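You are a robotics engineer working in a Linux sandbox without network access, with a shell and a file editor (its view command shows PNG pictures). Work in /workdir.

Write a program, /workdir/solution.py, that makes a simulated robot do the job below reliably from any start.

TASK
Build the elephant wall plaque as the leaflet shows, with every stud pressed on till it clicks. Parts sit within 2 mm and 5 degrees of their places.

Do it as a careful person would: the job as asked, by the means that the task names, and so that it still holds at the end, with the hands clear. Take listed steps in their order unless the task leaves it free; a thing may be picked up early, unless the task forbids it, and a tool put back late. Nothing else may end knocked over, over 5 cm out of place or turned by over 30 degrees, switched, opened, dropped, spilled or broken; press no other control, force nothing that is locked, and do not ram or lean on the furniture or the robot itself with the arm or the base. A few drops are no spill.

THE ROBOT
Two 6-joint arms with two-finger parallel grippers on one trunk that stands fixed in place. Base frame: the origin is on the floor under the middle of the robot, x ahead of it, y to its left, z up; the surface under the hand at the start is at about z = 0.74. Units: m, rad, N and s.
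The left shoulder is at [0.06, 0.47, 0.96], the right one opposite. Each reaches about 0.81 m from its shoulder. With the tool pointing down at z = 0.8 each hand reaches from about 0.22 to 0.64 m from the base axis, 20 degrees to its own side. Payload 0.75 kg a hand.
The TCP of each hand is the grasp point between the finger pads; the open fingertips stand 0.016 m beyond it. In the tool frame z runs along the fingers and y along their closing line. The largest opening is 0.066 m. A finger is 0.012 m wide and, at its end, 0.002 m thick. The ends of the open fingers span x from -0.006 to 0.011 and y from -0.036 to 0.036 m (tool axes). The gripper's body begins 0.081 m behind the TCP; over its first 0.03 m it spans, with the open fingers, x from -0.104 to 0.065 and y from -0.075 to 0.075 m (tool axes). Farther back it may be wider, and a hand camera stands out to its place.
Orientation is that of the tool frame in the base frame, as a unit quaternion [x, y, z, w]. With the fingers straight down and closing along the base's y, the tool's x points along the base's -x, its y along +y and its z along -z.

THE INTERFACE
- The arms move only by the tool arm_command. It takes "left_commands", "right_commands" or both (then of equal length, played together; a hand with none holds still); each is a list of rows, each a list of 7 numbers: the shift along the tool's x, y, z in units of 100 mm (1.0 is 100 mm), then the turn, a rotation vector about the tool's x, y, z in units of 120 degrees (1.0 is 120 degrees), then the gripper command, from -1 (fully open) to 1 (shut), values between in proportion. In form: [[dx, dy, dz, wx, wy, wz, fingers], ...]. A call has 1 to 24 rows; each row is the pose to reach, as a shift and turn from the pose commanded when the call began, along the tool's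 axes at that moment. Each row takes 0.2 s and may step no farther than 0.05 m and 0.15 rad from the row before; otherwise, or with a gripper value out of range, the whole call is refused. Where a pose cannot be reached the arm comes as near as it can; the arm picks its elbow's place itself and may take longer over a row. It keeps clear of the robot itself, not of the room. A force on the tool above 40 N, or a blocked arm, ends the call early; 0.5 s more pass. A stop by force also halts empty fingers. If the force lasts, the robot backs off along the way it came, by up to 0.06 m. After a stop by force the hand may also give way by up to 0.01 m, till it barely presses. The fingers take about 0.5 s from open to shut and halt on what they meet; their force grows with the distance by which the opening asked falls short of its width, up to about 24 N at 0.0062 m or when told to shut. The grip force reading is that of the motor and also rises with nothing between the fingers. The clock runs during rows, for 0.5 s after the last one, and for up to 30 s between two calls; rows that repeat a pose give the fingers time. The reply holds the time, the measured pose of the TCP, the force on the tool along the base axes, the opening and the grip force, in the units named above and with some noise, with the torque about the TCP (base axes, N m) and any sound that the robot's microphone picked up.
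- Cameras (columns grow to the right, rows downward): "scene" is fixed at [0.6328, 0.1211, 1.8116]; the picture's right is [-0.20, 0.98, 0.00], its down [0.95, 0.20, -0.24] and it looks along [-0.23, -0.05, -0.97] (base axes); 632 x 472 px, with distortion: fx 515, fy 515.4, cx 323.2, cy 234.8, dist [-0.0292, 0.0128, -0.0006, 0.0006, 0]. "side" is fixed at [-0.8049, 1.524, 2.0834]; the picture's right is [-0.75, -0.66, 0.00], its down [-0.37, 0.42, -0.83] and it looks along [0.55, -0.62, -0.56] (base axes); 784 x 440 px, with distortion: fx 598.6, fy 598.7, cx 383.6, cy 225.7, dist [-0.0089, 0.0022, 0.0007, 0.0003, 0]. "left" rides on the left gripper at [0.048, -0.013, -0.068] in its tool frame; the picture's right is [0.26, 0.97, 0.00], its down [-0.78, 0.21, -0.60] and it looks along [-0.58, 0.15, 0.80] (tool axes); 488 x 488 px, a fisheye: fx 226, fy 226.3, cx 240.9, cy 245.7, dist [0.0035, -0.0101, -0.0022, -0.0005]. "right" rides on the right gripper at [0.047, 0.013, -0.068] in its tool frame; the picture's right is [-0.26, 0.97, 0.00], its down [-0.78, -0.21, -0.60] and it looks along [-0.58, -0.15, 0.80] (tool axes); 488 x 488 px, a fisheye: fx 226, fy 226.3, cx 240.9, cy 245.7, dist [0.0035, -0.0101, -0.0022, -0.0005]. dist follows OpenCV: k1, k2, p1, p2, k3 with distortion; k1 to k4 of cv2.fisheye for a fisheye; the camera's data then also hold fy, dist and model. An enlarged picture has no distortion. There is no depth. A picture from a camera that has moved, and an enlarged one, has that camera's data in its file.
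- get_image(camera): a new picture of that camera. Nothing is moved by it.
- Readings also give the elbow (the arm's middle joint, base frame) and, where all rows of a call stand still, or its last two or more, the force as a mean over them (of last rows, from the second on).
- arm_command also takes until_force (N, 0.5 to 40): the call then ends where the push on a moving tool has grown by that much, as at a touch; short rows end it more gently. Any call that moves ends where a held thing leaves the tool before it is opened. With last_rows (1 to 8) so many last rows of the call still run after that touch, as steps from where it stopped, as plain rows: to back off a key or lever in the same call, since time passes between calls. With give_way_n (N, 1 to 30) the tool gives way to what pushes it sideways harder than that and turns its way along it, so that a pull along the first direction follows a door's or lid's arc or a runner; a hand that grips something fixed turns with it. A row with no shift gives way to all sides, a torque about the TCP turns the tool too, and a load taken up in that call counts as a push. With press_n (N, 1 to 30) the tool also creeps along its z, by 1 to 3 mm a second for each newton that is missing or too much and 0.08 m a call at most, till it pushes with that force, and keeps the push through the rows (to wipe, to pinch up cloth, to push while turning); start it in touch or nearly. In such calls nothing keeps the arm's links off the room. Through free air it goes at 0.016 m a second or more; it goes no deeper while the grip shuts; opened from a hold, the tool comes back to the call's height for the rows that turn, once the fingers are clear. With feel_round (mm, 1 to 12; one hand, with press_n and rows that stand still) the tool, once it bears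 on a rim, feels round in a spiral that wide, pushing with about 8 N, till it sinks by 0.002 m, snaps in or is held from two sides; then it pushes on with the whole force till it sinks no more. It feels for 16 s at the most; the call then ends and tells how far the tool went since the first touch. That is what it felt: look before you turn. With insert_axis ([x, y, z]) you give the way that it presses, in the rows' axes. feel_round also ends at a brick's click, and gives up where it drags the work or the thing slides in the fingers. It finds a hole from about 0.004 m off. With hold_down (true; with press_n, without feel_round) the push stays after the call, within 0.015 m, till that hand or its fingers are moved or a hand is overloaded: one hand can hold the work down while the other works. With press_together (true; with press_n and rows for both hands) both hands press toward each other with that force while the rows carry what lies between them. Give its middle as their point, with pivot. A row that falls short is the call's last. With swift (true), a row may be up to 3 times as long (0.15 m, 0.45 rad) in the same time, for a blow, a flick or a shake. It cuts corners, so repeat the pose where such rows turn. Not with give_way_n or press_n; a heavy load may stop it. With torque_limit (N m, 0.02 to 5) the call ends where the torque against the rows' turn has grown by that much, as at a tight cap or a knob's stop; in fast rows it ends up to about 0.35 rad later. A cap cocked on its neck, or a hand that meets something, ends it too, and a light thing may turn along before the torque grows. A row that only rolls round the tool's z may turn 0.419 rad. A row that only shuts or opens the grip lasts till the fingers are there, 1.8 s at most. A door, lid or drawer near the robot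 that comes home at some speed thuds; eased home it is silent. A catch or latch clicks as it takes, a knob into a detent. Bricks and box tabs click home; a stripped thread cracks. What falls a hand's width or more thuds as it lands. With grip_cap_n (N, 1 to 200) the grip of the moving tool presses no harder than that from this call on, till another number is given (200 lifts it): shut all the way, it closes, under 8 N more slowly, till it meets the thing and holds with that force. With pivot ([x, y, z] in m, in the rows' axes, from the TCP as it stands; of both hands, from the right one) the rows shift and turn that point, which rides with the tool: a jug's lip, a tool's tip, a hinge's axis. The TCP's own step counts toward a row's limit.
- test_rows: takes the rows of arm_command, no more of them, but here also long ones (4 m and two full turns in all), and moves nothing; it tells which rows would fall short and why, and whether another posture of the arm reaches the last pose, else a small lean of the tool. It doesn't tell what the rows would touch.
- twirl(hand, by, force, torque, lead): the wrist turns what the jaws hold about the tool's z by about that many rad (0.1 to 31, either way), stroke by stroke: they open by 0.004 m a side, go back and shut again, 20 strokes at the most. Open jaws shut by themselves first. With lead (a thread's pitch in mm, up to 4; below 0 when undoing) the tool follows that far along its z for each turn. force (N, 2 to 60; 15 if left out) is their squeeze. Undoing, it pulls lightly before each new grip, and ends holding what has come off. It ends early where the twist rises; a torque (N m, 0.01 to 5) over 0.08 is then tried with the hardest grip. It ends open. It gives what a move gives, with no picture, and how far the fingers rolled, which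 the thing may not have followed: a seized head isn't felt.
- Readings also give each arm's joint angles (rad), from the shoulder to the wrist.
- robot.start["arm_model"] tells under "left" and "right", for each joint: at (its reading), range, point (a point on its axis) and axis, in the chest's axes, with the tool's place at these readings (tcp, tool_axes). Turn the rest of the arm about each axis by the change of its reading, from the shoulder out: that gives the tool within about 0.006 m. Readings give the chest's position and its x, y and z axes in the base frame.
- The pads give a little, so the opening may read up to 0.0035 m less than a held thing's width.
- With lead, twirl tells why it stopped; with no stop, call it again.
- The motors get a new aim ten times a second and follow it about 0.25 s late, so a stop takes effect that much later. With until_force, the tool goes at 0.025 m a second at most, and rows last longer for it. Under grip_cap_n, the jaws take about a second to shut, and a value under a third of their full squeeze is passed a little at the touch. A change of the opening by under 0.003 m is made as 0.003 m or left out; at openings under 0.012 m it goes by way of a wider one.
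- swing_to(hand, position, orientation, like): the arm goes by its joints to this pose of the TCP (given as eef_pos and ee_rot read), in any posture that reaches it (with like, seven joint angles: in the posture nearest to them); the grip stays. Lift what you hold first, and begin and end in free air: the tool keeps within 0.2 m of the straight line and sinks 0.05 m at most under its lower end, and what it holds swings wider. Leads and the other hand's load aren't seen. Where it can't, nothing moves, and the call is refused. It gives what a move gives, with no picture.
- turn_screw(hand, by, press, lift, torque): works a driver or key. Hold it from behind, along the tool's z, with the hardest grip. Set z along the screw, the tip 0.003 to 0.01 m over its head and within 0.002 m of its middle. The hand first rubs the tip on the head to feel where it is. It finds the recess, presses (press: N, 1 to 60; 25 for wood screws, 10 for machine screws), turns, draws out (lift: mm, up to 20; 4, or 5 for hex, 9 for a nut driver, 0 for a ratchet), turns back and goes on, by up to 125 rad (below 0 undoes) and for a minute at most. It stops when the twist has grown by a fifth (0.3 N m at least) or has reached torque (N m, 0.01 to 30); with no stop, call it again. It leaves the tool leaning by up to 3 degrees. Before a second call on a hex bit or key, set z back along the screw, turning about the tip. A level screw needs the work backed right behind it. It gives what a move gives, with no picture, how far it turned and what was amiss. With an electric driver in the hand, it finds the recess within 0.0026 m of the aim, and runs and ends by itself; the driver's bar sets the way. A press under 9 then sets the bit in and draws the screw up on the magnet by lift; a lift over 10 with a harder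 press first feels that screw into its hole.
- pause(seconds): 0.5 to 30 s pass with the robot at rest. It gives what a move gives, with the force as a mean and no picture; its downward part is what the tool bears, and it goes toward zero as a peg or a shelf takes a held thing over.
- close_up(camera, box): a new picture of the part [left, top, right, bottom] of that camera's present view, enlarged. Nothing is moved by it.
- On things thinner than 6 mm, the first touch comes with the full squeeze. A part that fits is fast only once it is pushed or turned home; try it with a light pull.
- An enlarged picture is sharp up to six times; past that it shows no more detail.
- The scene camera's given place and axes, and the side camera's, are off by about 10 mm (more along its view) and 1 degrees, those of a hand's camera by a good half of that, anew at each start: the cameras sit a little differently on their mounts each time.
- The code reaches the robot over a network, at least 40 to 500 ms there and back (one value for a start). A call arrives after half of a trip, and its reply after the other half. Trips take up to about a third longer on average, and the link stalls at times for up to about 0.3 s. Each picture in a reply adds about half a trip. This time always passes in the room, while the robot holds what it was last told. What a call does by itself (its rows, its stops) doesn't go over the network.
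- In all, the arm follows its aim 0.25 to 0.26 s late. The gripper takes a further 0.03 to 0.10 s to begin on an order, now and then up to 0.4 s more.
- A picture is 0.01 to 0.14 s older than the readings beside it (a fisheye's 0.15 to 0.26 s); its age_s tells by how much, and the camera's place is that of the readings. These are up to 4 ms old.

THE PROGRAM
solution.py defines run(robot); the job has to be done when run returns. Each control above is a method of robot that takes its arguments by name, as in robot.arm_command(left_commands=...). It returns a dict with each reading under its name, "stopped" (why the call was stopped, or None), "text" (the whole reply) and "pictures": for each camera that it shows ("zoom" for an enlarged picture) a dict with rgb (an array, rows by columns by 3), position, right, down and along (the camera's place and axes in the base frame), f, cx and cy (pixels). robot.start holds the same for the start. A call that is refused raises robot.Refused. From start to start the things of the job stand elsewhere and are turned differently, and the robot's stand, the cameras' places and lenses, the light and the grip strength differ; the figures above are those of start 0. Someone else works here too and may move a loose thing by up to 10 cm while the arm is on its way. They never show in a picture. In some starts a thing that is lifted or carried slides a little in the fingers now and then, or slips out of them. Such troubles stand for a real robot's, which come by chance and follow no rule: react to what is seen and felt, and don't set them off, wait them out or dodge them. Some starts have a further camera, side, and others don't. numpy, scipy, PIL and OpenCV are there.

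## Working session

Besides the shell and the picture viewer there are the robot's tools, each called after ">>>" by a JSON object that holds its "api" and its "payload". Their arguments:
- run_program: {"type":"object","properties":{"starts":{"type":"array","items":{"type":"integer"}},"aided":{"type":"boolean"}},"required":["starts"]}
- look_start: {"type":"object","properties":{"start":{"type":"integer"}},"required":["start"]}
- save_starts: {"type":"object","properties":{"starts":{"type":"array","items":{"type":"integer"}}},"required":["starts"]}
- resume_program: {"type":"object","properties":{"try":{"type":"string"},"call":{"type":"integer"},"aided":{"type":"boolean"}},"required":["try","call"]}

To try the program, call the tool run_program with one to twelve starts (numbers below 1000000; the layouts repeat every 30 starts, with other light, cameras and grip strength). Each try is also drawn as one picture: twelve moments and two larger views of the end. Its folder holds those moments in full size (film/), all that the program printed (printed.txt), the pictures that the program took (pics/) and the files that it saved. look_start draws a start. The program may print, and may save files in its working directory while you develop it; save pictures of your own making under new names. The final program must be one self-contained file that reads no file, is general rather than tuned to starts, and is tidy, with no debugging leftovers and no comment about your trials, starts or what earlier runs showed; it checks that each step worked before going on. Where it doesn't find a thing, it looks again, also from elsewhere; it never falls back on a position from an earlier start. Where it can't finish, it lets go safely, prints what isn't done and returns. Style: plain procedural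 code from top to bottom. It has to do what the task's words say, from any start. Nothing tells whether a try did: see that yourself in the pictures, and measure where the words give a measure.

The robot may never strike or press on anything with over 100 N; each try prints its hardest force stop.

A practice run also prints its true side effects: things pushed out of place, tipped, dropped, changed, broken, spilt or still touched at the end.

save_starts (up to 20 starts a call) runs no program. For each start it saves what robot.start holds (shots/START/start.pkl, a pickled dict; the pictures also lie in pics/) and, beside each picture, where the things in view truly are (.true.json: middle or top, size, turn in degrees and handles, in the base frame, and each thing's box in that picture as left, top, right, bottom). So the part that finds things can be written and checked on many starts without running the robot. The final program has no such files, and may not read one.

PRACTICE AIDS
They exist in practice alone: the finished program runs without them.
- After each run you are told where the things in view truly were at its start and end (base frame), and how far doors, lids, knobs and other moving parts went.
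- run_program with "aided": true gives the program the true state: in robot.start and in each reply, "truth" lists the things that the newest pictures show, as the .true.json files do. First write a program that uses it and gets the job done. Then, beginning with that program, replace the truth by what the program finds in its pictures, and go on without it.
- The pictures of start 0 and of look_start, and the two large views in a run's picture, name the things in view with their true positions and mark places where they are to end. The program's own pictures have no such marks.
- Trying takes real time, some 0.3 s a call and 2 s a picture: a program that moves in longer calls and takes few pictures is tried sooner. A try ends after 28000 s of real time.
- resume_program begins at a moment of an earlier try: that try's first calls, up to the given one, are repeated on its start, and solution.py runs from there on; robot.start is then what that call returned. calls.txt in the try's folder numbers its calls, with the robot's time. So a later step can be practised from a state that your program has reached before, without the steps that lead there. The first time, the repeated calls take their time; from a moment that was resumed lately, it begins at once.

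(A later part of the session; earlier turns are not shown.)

```bash
cd /workdir && cat src/s7_work.py src/s9_run.py
```

```text
# ---------------------------------------------------------------- finding things again

def look_at(robot, point, arms, shun=None):
    """Brings one of these arms' cameras over a point, turned away from the pose shun.  Returns that arm."""
    poses, costs = [], []
    for yaw in np.radians(np.arange(0, 360, 30)):
        for lean in (-0.35, 0, 0.35):
            for slant in (0.25, 0.55):
                turn, ray = leaning((0, 0, 0), yaw, lean)[:3, :3], np.array([-np.sin(slant), 0, np.cos(slant)])
                poses.append(pose(turn, point - turn @ ([48, 0, -68] + 220 * ray)))
                sameness = 0 if shun is None else turn[:, 1] @ shun[:3, 1]
                costs.append(20 * (1 + (turn @ ray)[2]) + 2 * slant + 4 * sameness)
    poses = np.array(poses)
    costs = np.array([costs + reach_costs(arm, poses, 0.3) for arm in arms])
    which, best = np.unravel_index(costs.argmin(), costs.shape)
    take_turn(robot, arms[which])
    travel(robot, arms[which], drawn_in(arms[which]["true"], poses[best]))
    return arms[which]


def forget(*things):
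    WORK["loose"] = [other for other in WORK["loose"] if not any(other is thing for thing in things)]


def look_round(robot, point):
    """Looks anew at the things round a point, and from a second side if any are missing."""
    forget(*[thing for thing in WORK["loose"] if norm(thing["T"][:2, 3] - point[:2]) < 60])
    point, shun = np.r_[point[:2], WORK["plaque"][2, 3]], None
    for _ in range(2):
        if any(lacking(kind) for kind in KIT):
            arm = look_at(robot, point, list(ARMS.values()), shun)
            grip(robot, arm, 66)
            search(robot, arm, [kind for kind in KIT if lacking(kind)], point, 190)
            shun = tool(arm)
    dbg("look round", point, " ".join("%s%.2f" % (t["kind"][:3], t["merit"]) for t in WORK["loose"]))  #D


def refind_plaque(robot, arm):
    """Measures the plaque from high above, wherever it has got to."""
    shun = None
    if arm["thing"] is None:
        grip(robot, arm, 66)
    for _ in range(3):
        look_at(robot, WORK["plaque"][:3, 3], [arm], shun)
        picture, shun = shoot(robot, arm), tool(arm)
        found = seek_plaque(picture, WORK["plaque"][2, 3])
        if found is not None:
            shift_plaque(found)
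        if watch_plaque(picture):
            return
    raise RuntimeError("the plaque isn't to be seen")


def choose(robot, kind):
    """The loose thing of this kind to take next.  If none is known, the table is searched."""
    for x, strips in ((420, (200, 340, 480)), (560, (120, 270, 420)), (300, (0, 170, 340)), (480, (0, 270, 560))):
        for arm in ARMS.values():
            if not known(kind):
                grip(robot, arm, 66)
                survey(robot, arm, strips, x)
    things = [thing for thing in WORK["loose"] if thing["kind"].endswith(kind)]
    if not things:
        WORK["loose"] = []
        raise RuntimeError(f"no {kind} is to be seen")
    return max(things, key=lambda thing: (thing["merit"] > WELL_SEEN, on_plaque(thing), thing["merit"]))


def on_plaque(thing):
    return (np.abs(carry(inv(WORK["plaque"]), thing["T"][:3, 3])[:2]) < KIT["plaque"]["line"].max(0)).all()


# ---------------------------------------------------------------- handling

LYING = (6, 6, 2, 0.01, 0.01, 0.15)         # how far a thing may be from where it was seen before
STANDING = (6, 6, 5, 0.05, 0.02, 0.15)      # the same, if it stands on its edge
HELD = (4, 4, 2, 0.08, 0.08, 0.12)          # how far it may have shifted in the fingers
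PLACED = (1.5, 1.5, 6, 0.06, 0.06, 0.04)    # how far it may be from its seat on the pins
HANDY = np.array([(345, -20), (455, 200)])  # the corners of the region where the plaque is easy to reach
LEEWAY = 34                                 # how far the plaque may be slid toward it


def room_for(T, width, thing):
    """How much wider than a thing the fingers may open with the tool at T."""
    return 2 * np.clip(elbow_room(T[None], np.array([width]), obstacles(thing))[0] - 1.5, 2, 9)


def mind_rim(picture, thing, index):
    """Makes the grasps dearer where a tray's rim is in the fingers' way.  Returns the room that one of them has."""
    poses, widths, _ = grasps(thing["kind"])
    room = elbow_room(thing["T"] @ poses, widths, rim_near(picture, thing))
    if room[index] < 4 and "rim" not in thing:
        thing["rim"] = np.maximum(7 - room, 0) ** 2 / 4
        raise RuntimeError(f"a tray's rim is in the way beside the {thing['kind']}")
    return room[index]


def distrust(thing):
    """Strikes a thing off the list, and asks for another look at where it seemed to be."""
    forget(thing)
    WORK["missed"].append(thing)
    WORK["doubt"] = thing["T"][:3, 3]


def find_again(robot, arm, picture, thing):
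    """Measures a loose thing from close by.  One that is already fitted doesn't count."""
    seen = measure(robot, arm, picture, thing["kind"], thing["T"], STANDING if thing["kind"].startswith(UP) else LYING)
    if seen is None or any(norm(gap(other["T"], seen)[:3]) < 6 for other in fitted()):
        distrust(thing)
        raise RuntimeError(f"the {thing['kind']} isn't where it was")
    thing["T"] = seen


def pick_up(robot, arm, thing, index):
    """Takes a loose thing by one of its grasps and lifts it."""
    kind, (poses, widths, _) = thing["kind"], grasps(thing["kind"])
    grasp, width = poses[index], widths[index]
    alike = norm(poses[:, :2, 3] - grasp[:2, 3], axis=1) / 8 + 3 * (1 - np.abs(poses[:, :2, 1] @ grasp[:2, 1])) < 1
    SHUNNED[kind, arm["hand"]] = SHUNNED.get((kind, arm["hand"]), 0) + 2 * alike
    take_turn(robot, arm)
    arm["opening"] = min(66, width + room_for(thing["T"] @ grasp, width, thing))
    travel(robot, arm, raised(thing["T"] @ grasp, 38))
    for height in (16, 0):
        picture = shoot(robot, arm)
        find_again(robot, arm, picture, thing)
        if height:
            if not on_plaque(thing):
                arm["opening"] = min(arm["opening"], width + 2 * max(4, mind_rim(picture, thing, index) - 1.5))
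            move(robot, arm, raised(thing["T"] @ grasp, height))
    WORK["doubt"] = thing["T"][:3, 3]
    left = sink(robot, arm, thing["T"] @ grasp, TIP, [9], 1.5)
    if left > 3:
        raise RuntimeError(f"the fingers don't get down beside the {kind}")
    grip(robot, arm, 0)
    dbg("picked", kind, "left %.1f" % left, "width %.1f/%.1f" % (arm["width"], width))  #D
    if not -4.5 < arm["width"] - width < 3:
        grip(robot, arm, width + 10)
        raise RuntimeError(f"the fingers have missed the {kind}")
    arm["load"], arm["thing"] = inv(tool(arm)) @ thing["T"], thing
    WORK["doubt"] = None
    thing.pop("rim", None)
    if not on_plaque(thing):
        WORK["vacant"].append(thing["T"][:2, 3])
    move(robot, arm, raised(tool(arm), 30))
    watch_load(robot, arm, shoot(robot, arm))


def pull_out(robot, thing):
    """Pulls a part away from the robot's stand with a fingertip in its middle hole, and a little back for room."""
    holes, corner = KIT[thing["kind"]]["holes"], TIP + [-4, 0, 0]
    hole, hook = lifted(holes[norm(holes, axis=1).argmin()]), leaning((-1, 0, 0), 0, LEANS[0]) @ flat(*-corner)
    arm = ARMS["left" if thing["T"][1, 3] > 0 else "right"]
    take_turn(robot, arm)
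    arm["opening"] = 66
    travel(robot, arm, raised(flat(*carry(thing["T"], hole)) @ hook, 35))
    find_again(robot, arm, shoot(robot, arm), thing)
    goal, arm["opening"] = flat(*carry(thing["T"], hole)) @ hook, 0
    WORK["doubt"] = thing["T"][:3, 3]
    move(robot, arm, raised(goal, 12))
    sink(robot, arm, raised(goal, -2.5), corner, [3.5], 1, 6.5)
    drag(robot, arm, (np.clip(282 - thing["T"][0, 3], 30, 60), 0))
    drag(robot, arm, (-12, 0))
    ease(robot, arm)
    move(robot, arm, raised(tool(arm), 45))
    forget(*[other for other in WORK["loose"] if norm(other["T"][:2, 3] - thing["T"][:2, 3]) < 150])
    WORK["doubt"] = None
    look_round(robot, thing["T"][:3, 3] + [80, 0, 0])


def tipping_pose(arm, turn):
    """The pose in which a hand, turned from upright by this twist, has its load just over a free spot of the table."""
    points, poses, options = obstacles(arm["thing"]), [], []
    for yaw in np.radians(np.arange(0, 360, 10)):
        T = leaning((0, 0, 0), yaw) @ twist(turn)
        held = carry(T @ arm["load"], KIT[arm["thing"]["kind"]]["rims"].reshape(-1, 3))
        height = WORK["plaque"][2, 3] + 6 - min(held[:, 2].min(), carry(T, BULK)[:, 2].min())
        poses.append(flat(*-held[:, :2].mean(0), height) @ T)
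    around = np.vstack([(0, 0), circle((0, 0), 45, 8), circle((0, 0), 90, 8)])
    for spot in WORK["vacant"]:
        for shift in np.vstack([lifted(around), lifted(around, 14)]):
            ends, free = flat(*lifted(spot) + shift) @ poses, norm(points[:, :2] - spot - shift[:2], axis=1).min()
            way = [raised(ends @ twist(-share * turn), 70 * share ** 0.4) for share in np.linspace(0, 1, 6)]
            costs = reach_costs(arm, np.vstack(way), 0.3).reshape(6, -1).max(0)
            costs += norm(shift * [1, 1, 3]) / 20 + (max(0, 60 - free) / 15) ** 2
            for T in WORK["tipped"]:
                costs += 4 * (norm(ends[:, :3, 3] - T[:3, 3], axis=1) < 70) + 4 * (ends[:, :3, 2] @ T[:3, 2] > 0.8)
            costs[elbow_room(ends, np.zeros(len(ends)), points) < 0] = np.inf
            if np.isfinite(costs.min()):
                options.append((costs.min(), ends[costs.argmin()]))
    if not options:
        raise RuntimeError(f"there is no room to turn the {arm['thing']['kind']}")
    dbg("END %.1f" % min(cost for cost, _ in options), len(options))  #D
    return min(options, key=lambda option: option[0])[1]


def turn_over(robot, thing):
    """Takes a part that lies on its face or stands on its edge, tips it past its balance and lets it topple face up."""
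    costs = np.array([taking_costs(arm, thing, obstacles(thing)) for arm in ARMS.values()])
    which, index = np.unravel_index(costs.argmin(), costs.shape)
    arm, on_edge = list(ARMS.values())[which], thing["kind"].startswith(UP)
    dbg("TURN", thing["kind"], arm["hand"], "%.1f" % costs.min(), deg(thing["T"]))  #D
    if not np.isfinite(costs.min()):
        distrust(thing)
        raise RuntimeError(f"no hand can take the {thing['kind']}")
    pick_up(robot, arm, thing, index)
    turn = np.r_[0, 0, 0, 0.8 * arm["load"][:3, 1] if on_edge else (0, -1.4, 0)]
    end = tipping_pose(arm, turn)
    dbg("END", end[:3, 3], end[:3, 2], posture(arm["true"], end))  #D
    above = raised(end @ twist(-turn), 70)
    WORK["tipped"].append(end)
    travel(robot, arm, above, rest=0)
    move(robot, arm, raised(end, 40), end)
    grip(robot, arm, 26 if on_edge else 66)
    WORK["doubt"], WORK["tipped"], arm["load"], arm["thing"] = end[:3, 3], [], None, None
    forget(thing)
    move(robot, arm, raised(end @ flat(z=-40), 20), raised(end @ flat(z=-40), 70), above)
    clear_up(robot)


def watch_load(robot, arm, picture):
    """Measures how the held thing sits in the fingers."""
    kind = arm["thing"]["kind"]
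    seen = measure(robot, arm, picture, kind, tool(arm) @ arm["load"], HELD) if arm["width"] > 6 else None
    if seen is None:
        raise RuntimeError(f"the {kind} has slipped")
    arm["load"] = inv(tool(arm)) @ seen


def overhang(arm):
    """How far the fingertips stand out below the held thing's foot."""
    corners = TIP + [(x, side * arm["width"] / 2, 0) for x in (-4, 6.5) for side in (1, -1)]
    return max(0, -carry(inv(arm["load"]), corners)[:, 2].min() - KIT[arm["thing"]["kind"]]["thick"])


def easiest(arm, places):
    """Of several places on the plaque for the held thing, the easiest one for the hand."""
    poses = WORK["plaque"] @ np.array(places) @ inv(arm["load"])
    costs = reach_costs(arm, poses, 1)
    near = np.argsort(costs)[:60]
    room = np.array([elbow_room(poses[[k]], np.array([arm["width"]]), obstacles(arm["thing"]))[0] for k in near])
    roll = np.array([posture(arm["true"], poses[k])[5] for k in near])
    costs = costs[near] + (np.maximum(10 - room, 0) / 3) ** 2 + 0.1 * roll ** 2
    return places[near[costs.argmin()]], costs.min()


def hover(robot, arm, place, height):
    """Brings the held thing over a place on the plaque, which may have been moved.  Returns a picture from there."""
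    travel(robot, arm, raised(WORK["plaque"] @ place @ inv(arm["load"]), height))
    picture = shoot(robot, arm)
    if not watch_plaque(picture):
        refind_plaque(robot, arm)
        travel(robot, arm, raised(WORK["plaque"] @ place @ inv(arm["load"]), height))
        picture = shoot(robot, arm)
        watch_plaque(picture, 2)
    return picture


def line_up(robot, arm, place, spread):
    """Looks at the plaque and at the held thing.  Returns the tool's pose that puts the thing at its place."""
    picture = shoot(robot, arm)
    watch_plaque(picture, spread)
    watch_load(robot, arm, picture)
    return WORK["plaque"] @ place @ inv(arm["load"])


def let_go(robot, arm, height=32):
    """Opens the fingers a little and lifts them clear."""
    thing = arm["thing"]
    ease(robot, arm)
    thing["T"] = tool(arm) @ arm["load"]
    grip(robot, arm, arm["width"] + 1 + min(9, room_for(tool(arm), arm["width"] + 1, thing)))
    arm["load"] = arm["thing"] = None
    move(robot, arm, raised(tool(arm), height))


def lay_down(robot, arm, places):
    """Lays the held thing on the plaque, to be taken up anew, or else back where it was taken."""
    thing = arm["thing"]
    places = [place for place in places if all(norm(place[:2, 3] - spot) > 25 for spot in WORK["tried"])]
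    place, cost = easiest(arm, places) if places and len(WORK["tried"]) != 3 else (None, np.inf)
    if not np.isfinite(cost):
        place = inv(WORK["plaque"]) @ thing["T"]
    WORK["tried"].append(place[:2, 3])
    if np.isfinite(cost):
        picture = hover(robot, arm, place, 45)
    else:
        travel(robot, arm, raised(thing["T"] @ inv(arm["load"]), 45))
        picture = shoot(robot, arm)
    seen = measure(robot, arm, picture, thing["kind"], tool(arm) @ arm["load"], HELD)
    if seen is not None:
        arm["load"] = inv(tool(arm)) @ seen
    goal = raised(WORK["plaque"] @ place @ inv(arm["load"]), overhang(arm))
    move(robot, arm, raised(goal, 14))
    if sink(robot, arm, goal, arm["load"][:3, 3], [1], 2.5) > 5 and len(WORK["tried"]) < 4:
        raise RuntimeError(f"the {thing['kind']} can't be laid down there")
    WORK["tried"].clear()
    let_go(robot, arm)
    thing["T"] = flat(*thing["T"][:2, 3], (WORK["plaque"] @ place)[2, 3], yaw_of(thing["T"]))


def hole_heights(kind, T, place):
    """How far each hole of a thing at T is above its seat, and how far off its pin."""
    holes = lifted(KIT[kind]["holes"], -KIT[kind]["thick"])
    misses = carry(inv(WORK["plaque"]) @ T, holes) - carry(place, holes)
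    return misses[:, 2], norm(misses[:, :2], axis=1)


def put_on(robot, arm, place, pins):
    """Lowers the held thing over its pins, as far as it slides."""
    kind = arm["thing"]["kind"]
    model, foot = KIT[kind], place[2, 3] - KIT[kind]["thick"]
    enough, seat, skid, slant = (1.5, 0, np.inf, 0.025) if "marks" in model else (2, 1.2, 1.4, 0.045)
    gates = np.array([PINS[pin][2] - foot for pin in pins])
    lead = lifted(np.average(model["holes"], 0, gates ** 4), -model["thick"])
    watch_load(robot, arm, hover(robot, arm, place, max(gates.max() + 14, 55 - foot)))
    goal, height = WORK["plaque"] @ place @ inv(arm["load"]), gates.max() + 7
    for offset in ((0, 0), (0, 0), (0, 0), (0.7, 0), (-0.4, 0.6), (-0.4, -0.6)):
        dbg("overhang %.1f" % overhang(arm))  #D
        if overhang(arm) > gates.min() - 3.5 or not np.isfinite(reach_costs(arm, goal[None], 1, 0)[0]):
            raise RuntimeError(f"the {kind} sits too badly in the fingers")
        for _ in range(3):
            rising = tool(arm)[2, 3] < goal[2, 3] + height + 4
            move(robot, arm, *[raised(goal, height + 6)] * int(rising), raised(goal, height))
            goal = line_up(robot, arm, place, 1)
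            turn = gap(tool(arm), goal)[3:]
            dbg("lined up", deg(inv(WORK["plaque"] @ place) @ tool(arm) @ arm["load"]))  #D
            if norm(turn[:2]) < slant and abs(turn[2]) * np.ptp(model["holes"], axis=0).max() < 0.8:
                break
        descent = flat(*offset, seat) @ goal, carry(arm["load"], lead), list(gates - seat), 0.6, 8, skid
        left = sink(robot, arm, *descent)
        if np.abs(left + seat - gates + 0.9).min() < 1.3:
            wriggle(robot, arm, descent[1])
            left = sink(robot, arm, *descent)
        if left < enough and hole_heights(kind, tool(arm) @ arm["load"], place)[1].max() < skid + 0.6:
            return
        ease(robot, arm)
        goal = line_up(robot, arm, place, 1.5)
        heights, misses = hole_heights(kind, tool(arm) @ arm["load"], place)
        dbg("STUCK", heights, deg(inv(WORK["plaque"] @ place) @ tool(arm) @ arm["load"]))  #D
        if (heights.max() < enough + 1 or (heights < gates - 3).all()) and misses.max() < skid:
            return
        height = gates.max() + 6 if "radius" in model else min(heights.max(), gates.max()) + 6
    WORK["doubt"] = (WORK["plaque"] @ place)[:3, 3]
    raise RuntimeError(f"the {kind} doesn't go on its pins")


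def push_on(robot, arm, thing, near, force, depth):
    """Pushes a thing down with a corner of the shut fingertips, as near to a point of its top as there is room."""
    model = KIT[thing["kind"]]
    if "marks" in model:
        spots = np.mgrid[-90:90:4, -40:40:4].reshape(2, -1).T
        spots = spots[[depth_in(model["edge"], spot) > 4.5 for spot in spots]]
    else:
        spots = near[None] / max(1, norm(near) / (model["radius"] - 3))
    spots = carry(thing["T"], lifted(spots[np.argsort(norm(spots - near, axis=1))[:30]]))
    poses, corners, costs = [], [], []
    for yaw in np.radians(np.arange(0, 360, 20)):
        for lean in LEANS[LEANS != 0]:
            turn, corner = leaning((0, 0, 0), yaw, lean)[:3, :3], TIP + [6.5 if lean > 0 else -4, 0, 0]
            poses += [pose(turn, spot - turn @ corner) for spot in spots]
            corners += [corner] * len(spots)
            costs += list(0.2 * np.arange(len(spots)) + (lean / 0.3) ** 2 - turn[:, 1] @ tool(arm)[:3, 1])
    poses = np.array(poses)
    room = elbow_room(poses, np.zeros(len(poses)), obstacles(thing))
    costs = costs + reach_costs(arm, poses, 0.6) + 3 * np.maximum(3 - room, 0)
    goal, corner = poses[costs.argmin()], corners[costs.argmin()]
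    dbg("push on %.1f lean %.0f" % (costs.min(), np.degrees(np.arcsin(goal[2, 0]))))  #D
    arm["opening"] = 0
    move(robot, arm, raised(goal, 36), raised(goal, 10))
    sink(robot, arm, raised(goal, -1.5), corner, [2.5], 1, 4.5)
    press(robot, arm, corner, force, depth)
    move(robot, arm, raised(tool(arm), 35), rest=0)
    grip(robot, arm, 50)


def make_sure(robot, arm, thing, place, pins, clicks):
    """Looks whether a thing is on its pins, and pushes a part down to its seat and a stud till it clicks."""
    kind = thing["kind"]
    is_stud = "radius" in KIT[kind]
    gates = np.array([PINS[pin][2] for pin in pins]) - place[2, 3] + KIT[kind]["thick"]
    for attempt in range(5):
        if is_stud and WORK["clicks"] > clicks:
            return
        picture = shoot(robot, arm)
        watch_plaque(picture, 2)
        seen = measure(robot, arm, picture, kind, WORK["plaque"] @ place, PLACED)
        seen = measure(robot, arm, picture, kind, thing["T"], PLACED) if seen is None else seen
        if seen is None:
            break
        thing["T"] = seen
        heights, misses = hole_heights(kind, seen, place)
        dbg("CHECK", kind, heights, misses)  #D
        if misses.max() > 2 + 0.1 * heights.max() or (heights > gates - 1).any():
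            break
        if (attempt > 0 and heights.max() < 0.65) if is_stud else heights.max() < 1.3:
            return
        near = np.average(KIT[kind]["holes"], 0, np.maximum(heights, 0.1) ** 2)
        if is_stud:
            near = carry(inv(seen) @ WORK["plaque"], place[:3, 3] + [0, 0, heights[0]])[:2]
        push_on(robot, arm, thing, near, 29 if is_stud else 14, heights.max() + 5)
    if is_stud and WORK["clicks"] > clicks:
        return
    WORK["doubt"] = thing["T"][:3, 3] if seen is None else None
    raise RuntimeError(f"the {kind} doesn't sit at its place")


def advance(robot, kind, place, pins):
    """Takes a thing one leg of its way.  Says whether it now sits at its place."""
    slide_plaque(robot)
    thing = choose(robot, kind)
    if thing["kind"] != kind:
        turn_over(robot, thing)
        return False
    cost, arm, index, end = plan(thing, place)
    dbg("PLAN", kind, arm["hand"], "%.1f" % cost, np.degrees(LEANS[index % len(LEANS)]), "final" if end is place else deg(end), "at", grasps(kind)[0][index][:2, 3].round(), "%.0f" % np.degrees(yaw_of(grasps(kind)[0][index])))  #D
    if cost > 8 and thing["T"][0, 3] < 265 and "marks" in KIT[kind] and not on_plaque(thing):
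        pull_out(robot, thing)
        return False
    if not np.isfinite(cost):
        distrust(thing)
        forget(*filter(on_plaque, WORK["loose"]))
        raise RuntimeError(f"no hand can bring the {kind} to its place")
    pick_up(robot, arm, thing, index)
    SHUNNED.clear()
    if end is not place:
        lay_down(robot, arm, turns_of(kind, end))
        return False
    place, clicks = easiest(arm, turns_of(kind, place))[0], WORK["clicks"]
    put_on(robot, arm, place, pins)
    let_go(robot, arm)
    make_sure(robot, arm, thing, place, pins, clicks)
    WORK["fitted"].append((kind, place))
    forget(thing, *[other for other in WORK["loose"] if other["kind"].endswith(kind) and not needed(kind)])
    return True


def clear_up(robot):
    """After a trouble: empties the hands, lifts them, and looks again where things may have changed."""
    for arm in ARMS.values():
        ease(robot, arm)
        if flipped(arm):
            park(robot, arm)
        if arm["thing"] is not None and arm["width"] > 6:
            lay_down(robot, arm, resting_places(arm["thing"]["kind"], obstacles(arm["thing"])))
        elif arm["thing"] is not None:
            WORK["doubt"] = (tool(arm) @ arm["load"])[:3, 3]
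            WORK["dropped"].add(arm["thing"]["kind"])
            forget(arm["thing"])
            arm["load"] = arm["thing"] = None
        low = WORK["plaque"][2, 3] + 62 - carry(tool(arm), TIP)[2]
        if low > 5:
            move(robot, arm, raised(tool(arm), low))
    point, WORK["doubt"] = WORK["doubt"], None
    if point is not None:
        look_round(robot, point)


def hardest_place():
    """The cost of reaching the hardest of the places that are still open."""
    places = [(grasps(kind), place_of(kind, layers, pins)) for kind, layers, pins in STEPS[len(WORK["fitted"]):]]
    return max(min((own + reach_costs(arm, WORK["plaque"] @ place @ poses, 1)).min() for arm in ARMS.values())
               for (poses, _, own), place in places)


def plaque_shift():
    """How the plaque should be slid into easier reach: no more than LEEWAY in all, unless a place is out of reach."""
    here, slid = WORK["plaque"][:2, 3], sum(WORK["slides"], np.zeros(2))
    wanted = slid + LEEWAY * np.sign(np.clip(here, *HANDY) - here)
    shift = wanted / max(1, norm(wanted) / max(LEEWAY, norm(slid))) - slid
    if norm(shift) < 15 and hardest_place() > 30:
        return np.clip(HANDY.mean(0) - here, -30, 30)
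    return shift


def slide_plaque(robot):
    """Slides the plaque, if need be, by a pin near its middle or by the cloth that sits on that pin."""
    shift, places = plaque_shift(), dict(WORK["fitted"])
    if norm(shift) < 15 or len(WORK["slides"]) > 5:
        return
    WORK["slides"].append(np.zeros(2))
    kind, handle = ("cloth", places["cloth"]) if "cloth" in places else ("pin", flat(*PINS["front back"]))
    poses, widths, own = grasps(kind)
    ends = [end @ WORK["plaque"] @ handle @ poses for end in (flat(), flat(*shift))]
    costs = np.array([own + widths / 5 + sum(reach_costs(arm, end, 0.5) for end in ends) for arm in ARMS.values()])
    which, index = np.unravel_index(costs.argmin(), costs.shape)
    arm, grasp, opening = list(ARMS.values())[which], handle @ poses[index], min(66, widths[index] + 18)
    dbg("SLIDE", kind, shift, "%.1f" % costs.min(), deg(WORK["plaque"]))  #D
    take_turn(robot, arm)
    arm["opening"] = opening
    travel(robot, arm, raised(WORK["plaque"] @ grasp, 45))
    if watch_plaque(shoot(robot, arm)):
        move(robot, arm, raised(WORK["plaque"] @ grasp, 22))
        if sink(robot, arm, WORK["plaque"] @ grasp, TIP, [15], 1.5) < 4:
            grip(robot, arm, 0)
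            start = tool(arm)
            drag(robot, arm, shift)
            ease(robot, arm)
            WORK["slides"][-1] = shift
            WORK["plaque"] = flat(*gap(start, tool(arm))[:2]) @ WORK["plaque"]
            grip(robot, arm, opening)
        move(robot, arm, raised(tool(arm), 45))
    refind_plaque(robot, arm)


# ---------------------------------------------------------------- the job

def get_ready(robot):
    """Finds the plaque, learns the arms' errors on it and finds the things in the trays."""
    left, right = ARMS.values()
    WORK["plaque"] = find_plaque(robot)
    calibrate(robot, left)
    survey(robot, left, (200, 340, 480))
    for _ in range(3):      # the arms agree only if the plaque has stayed put meanwhile
        calibrate(robot, right)
        before = WORK["plaque"]
        refind_plaque(robot, left)
        dbg("agree", gap(before, WORK["plaque"])[:3])  #D
        if norm(gap(before, WORK["plaque"])[:2]) < 6:
            break
    survey(robot, right, (200, 340, 480))


def build(robot):
    """Works through the leaflet.  Stops at a step that fails in all its tries."""
    for kind, layers, pins in STEPS[len(WORK["fitted"]):]:
        snapshot()  #D
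        troubled = False
        for _ in range(14):
            try:
                if troubled:
                    clear_up(robot)
                    troubled = False
                if advance(robot, kind, place_of(kind, layers, pins), pins):
                    break
            except (RuntimeError, robot.Refused) as trouble:
                print(f"Trying again: {trouble}.")
                dbg("TROUBLE", trouble)  #D
                troubled = True
        else:
            return


def run(robot):
    set_up(robot)
    try:
        get_ready(robot)
        build(robot)
    except (RuntimeError, robot.Refused) as trouble:
        print(f"Giving up: {trouble}.")
    for _ in range(5):
        try:
            clear_up(robot)
            for arm in ARMS.values():
                park(robot, arm)
            break
        except (RuntimeError, robot.Refused) as trouble:
            print(f"The hands aren't drawn back yet: {trouble}.")
    missing = [kind for kind, _, _ in STEPS[len(WORK["fitted"]):]]
    print("Not fitted: " + ", ".join(missing) + "." if missing else "The plaque is built.")
```

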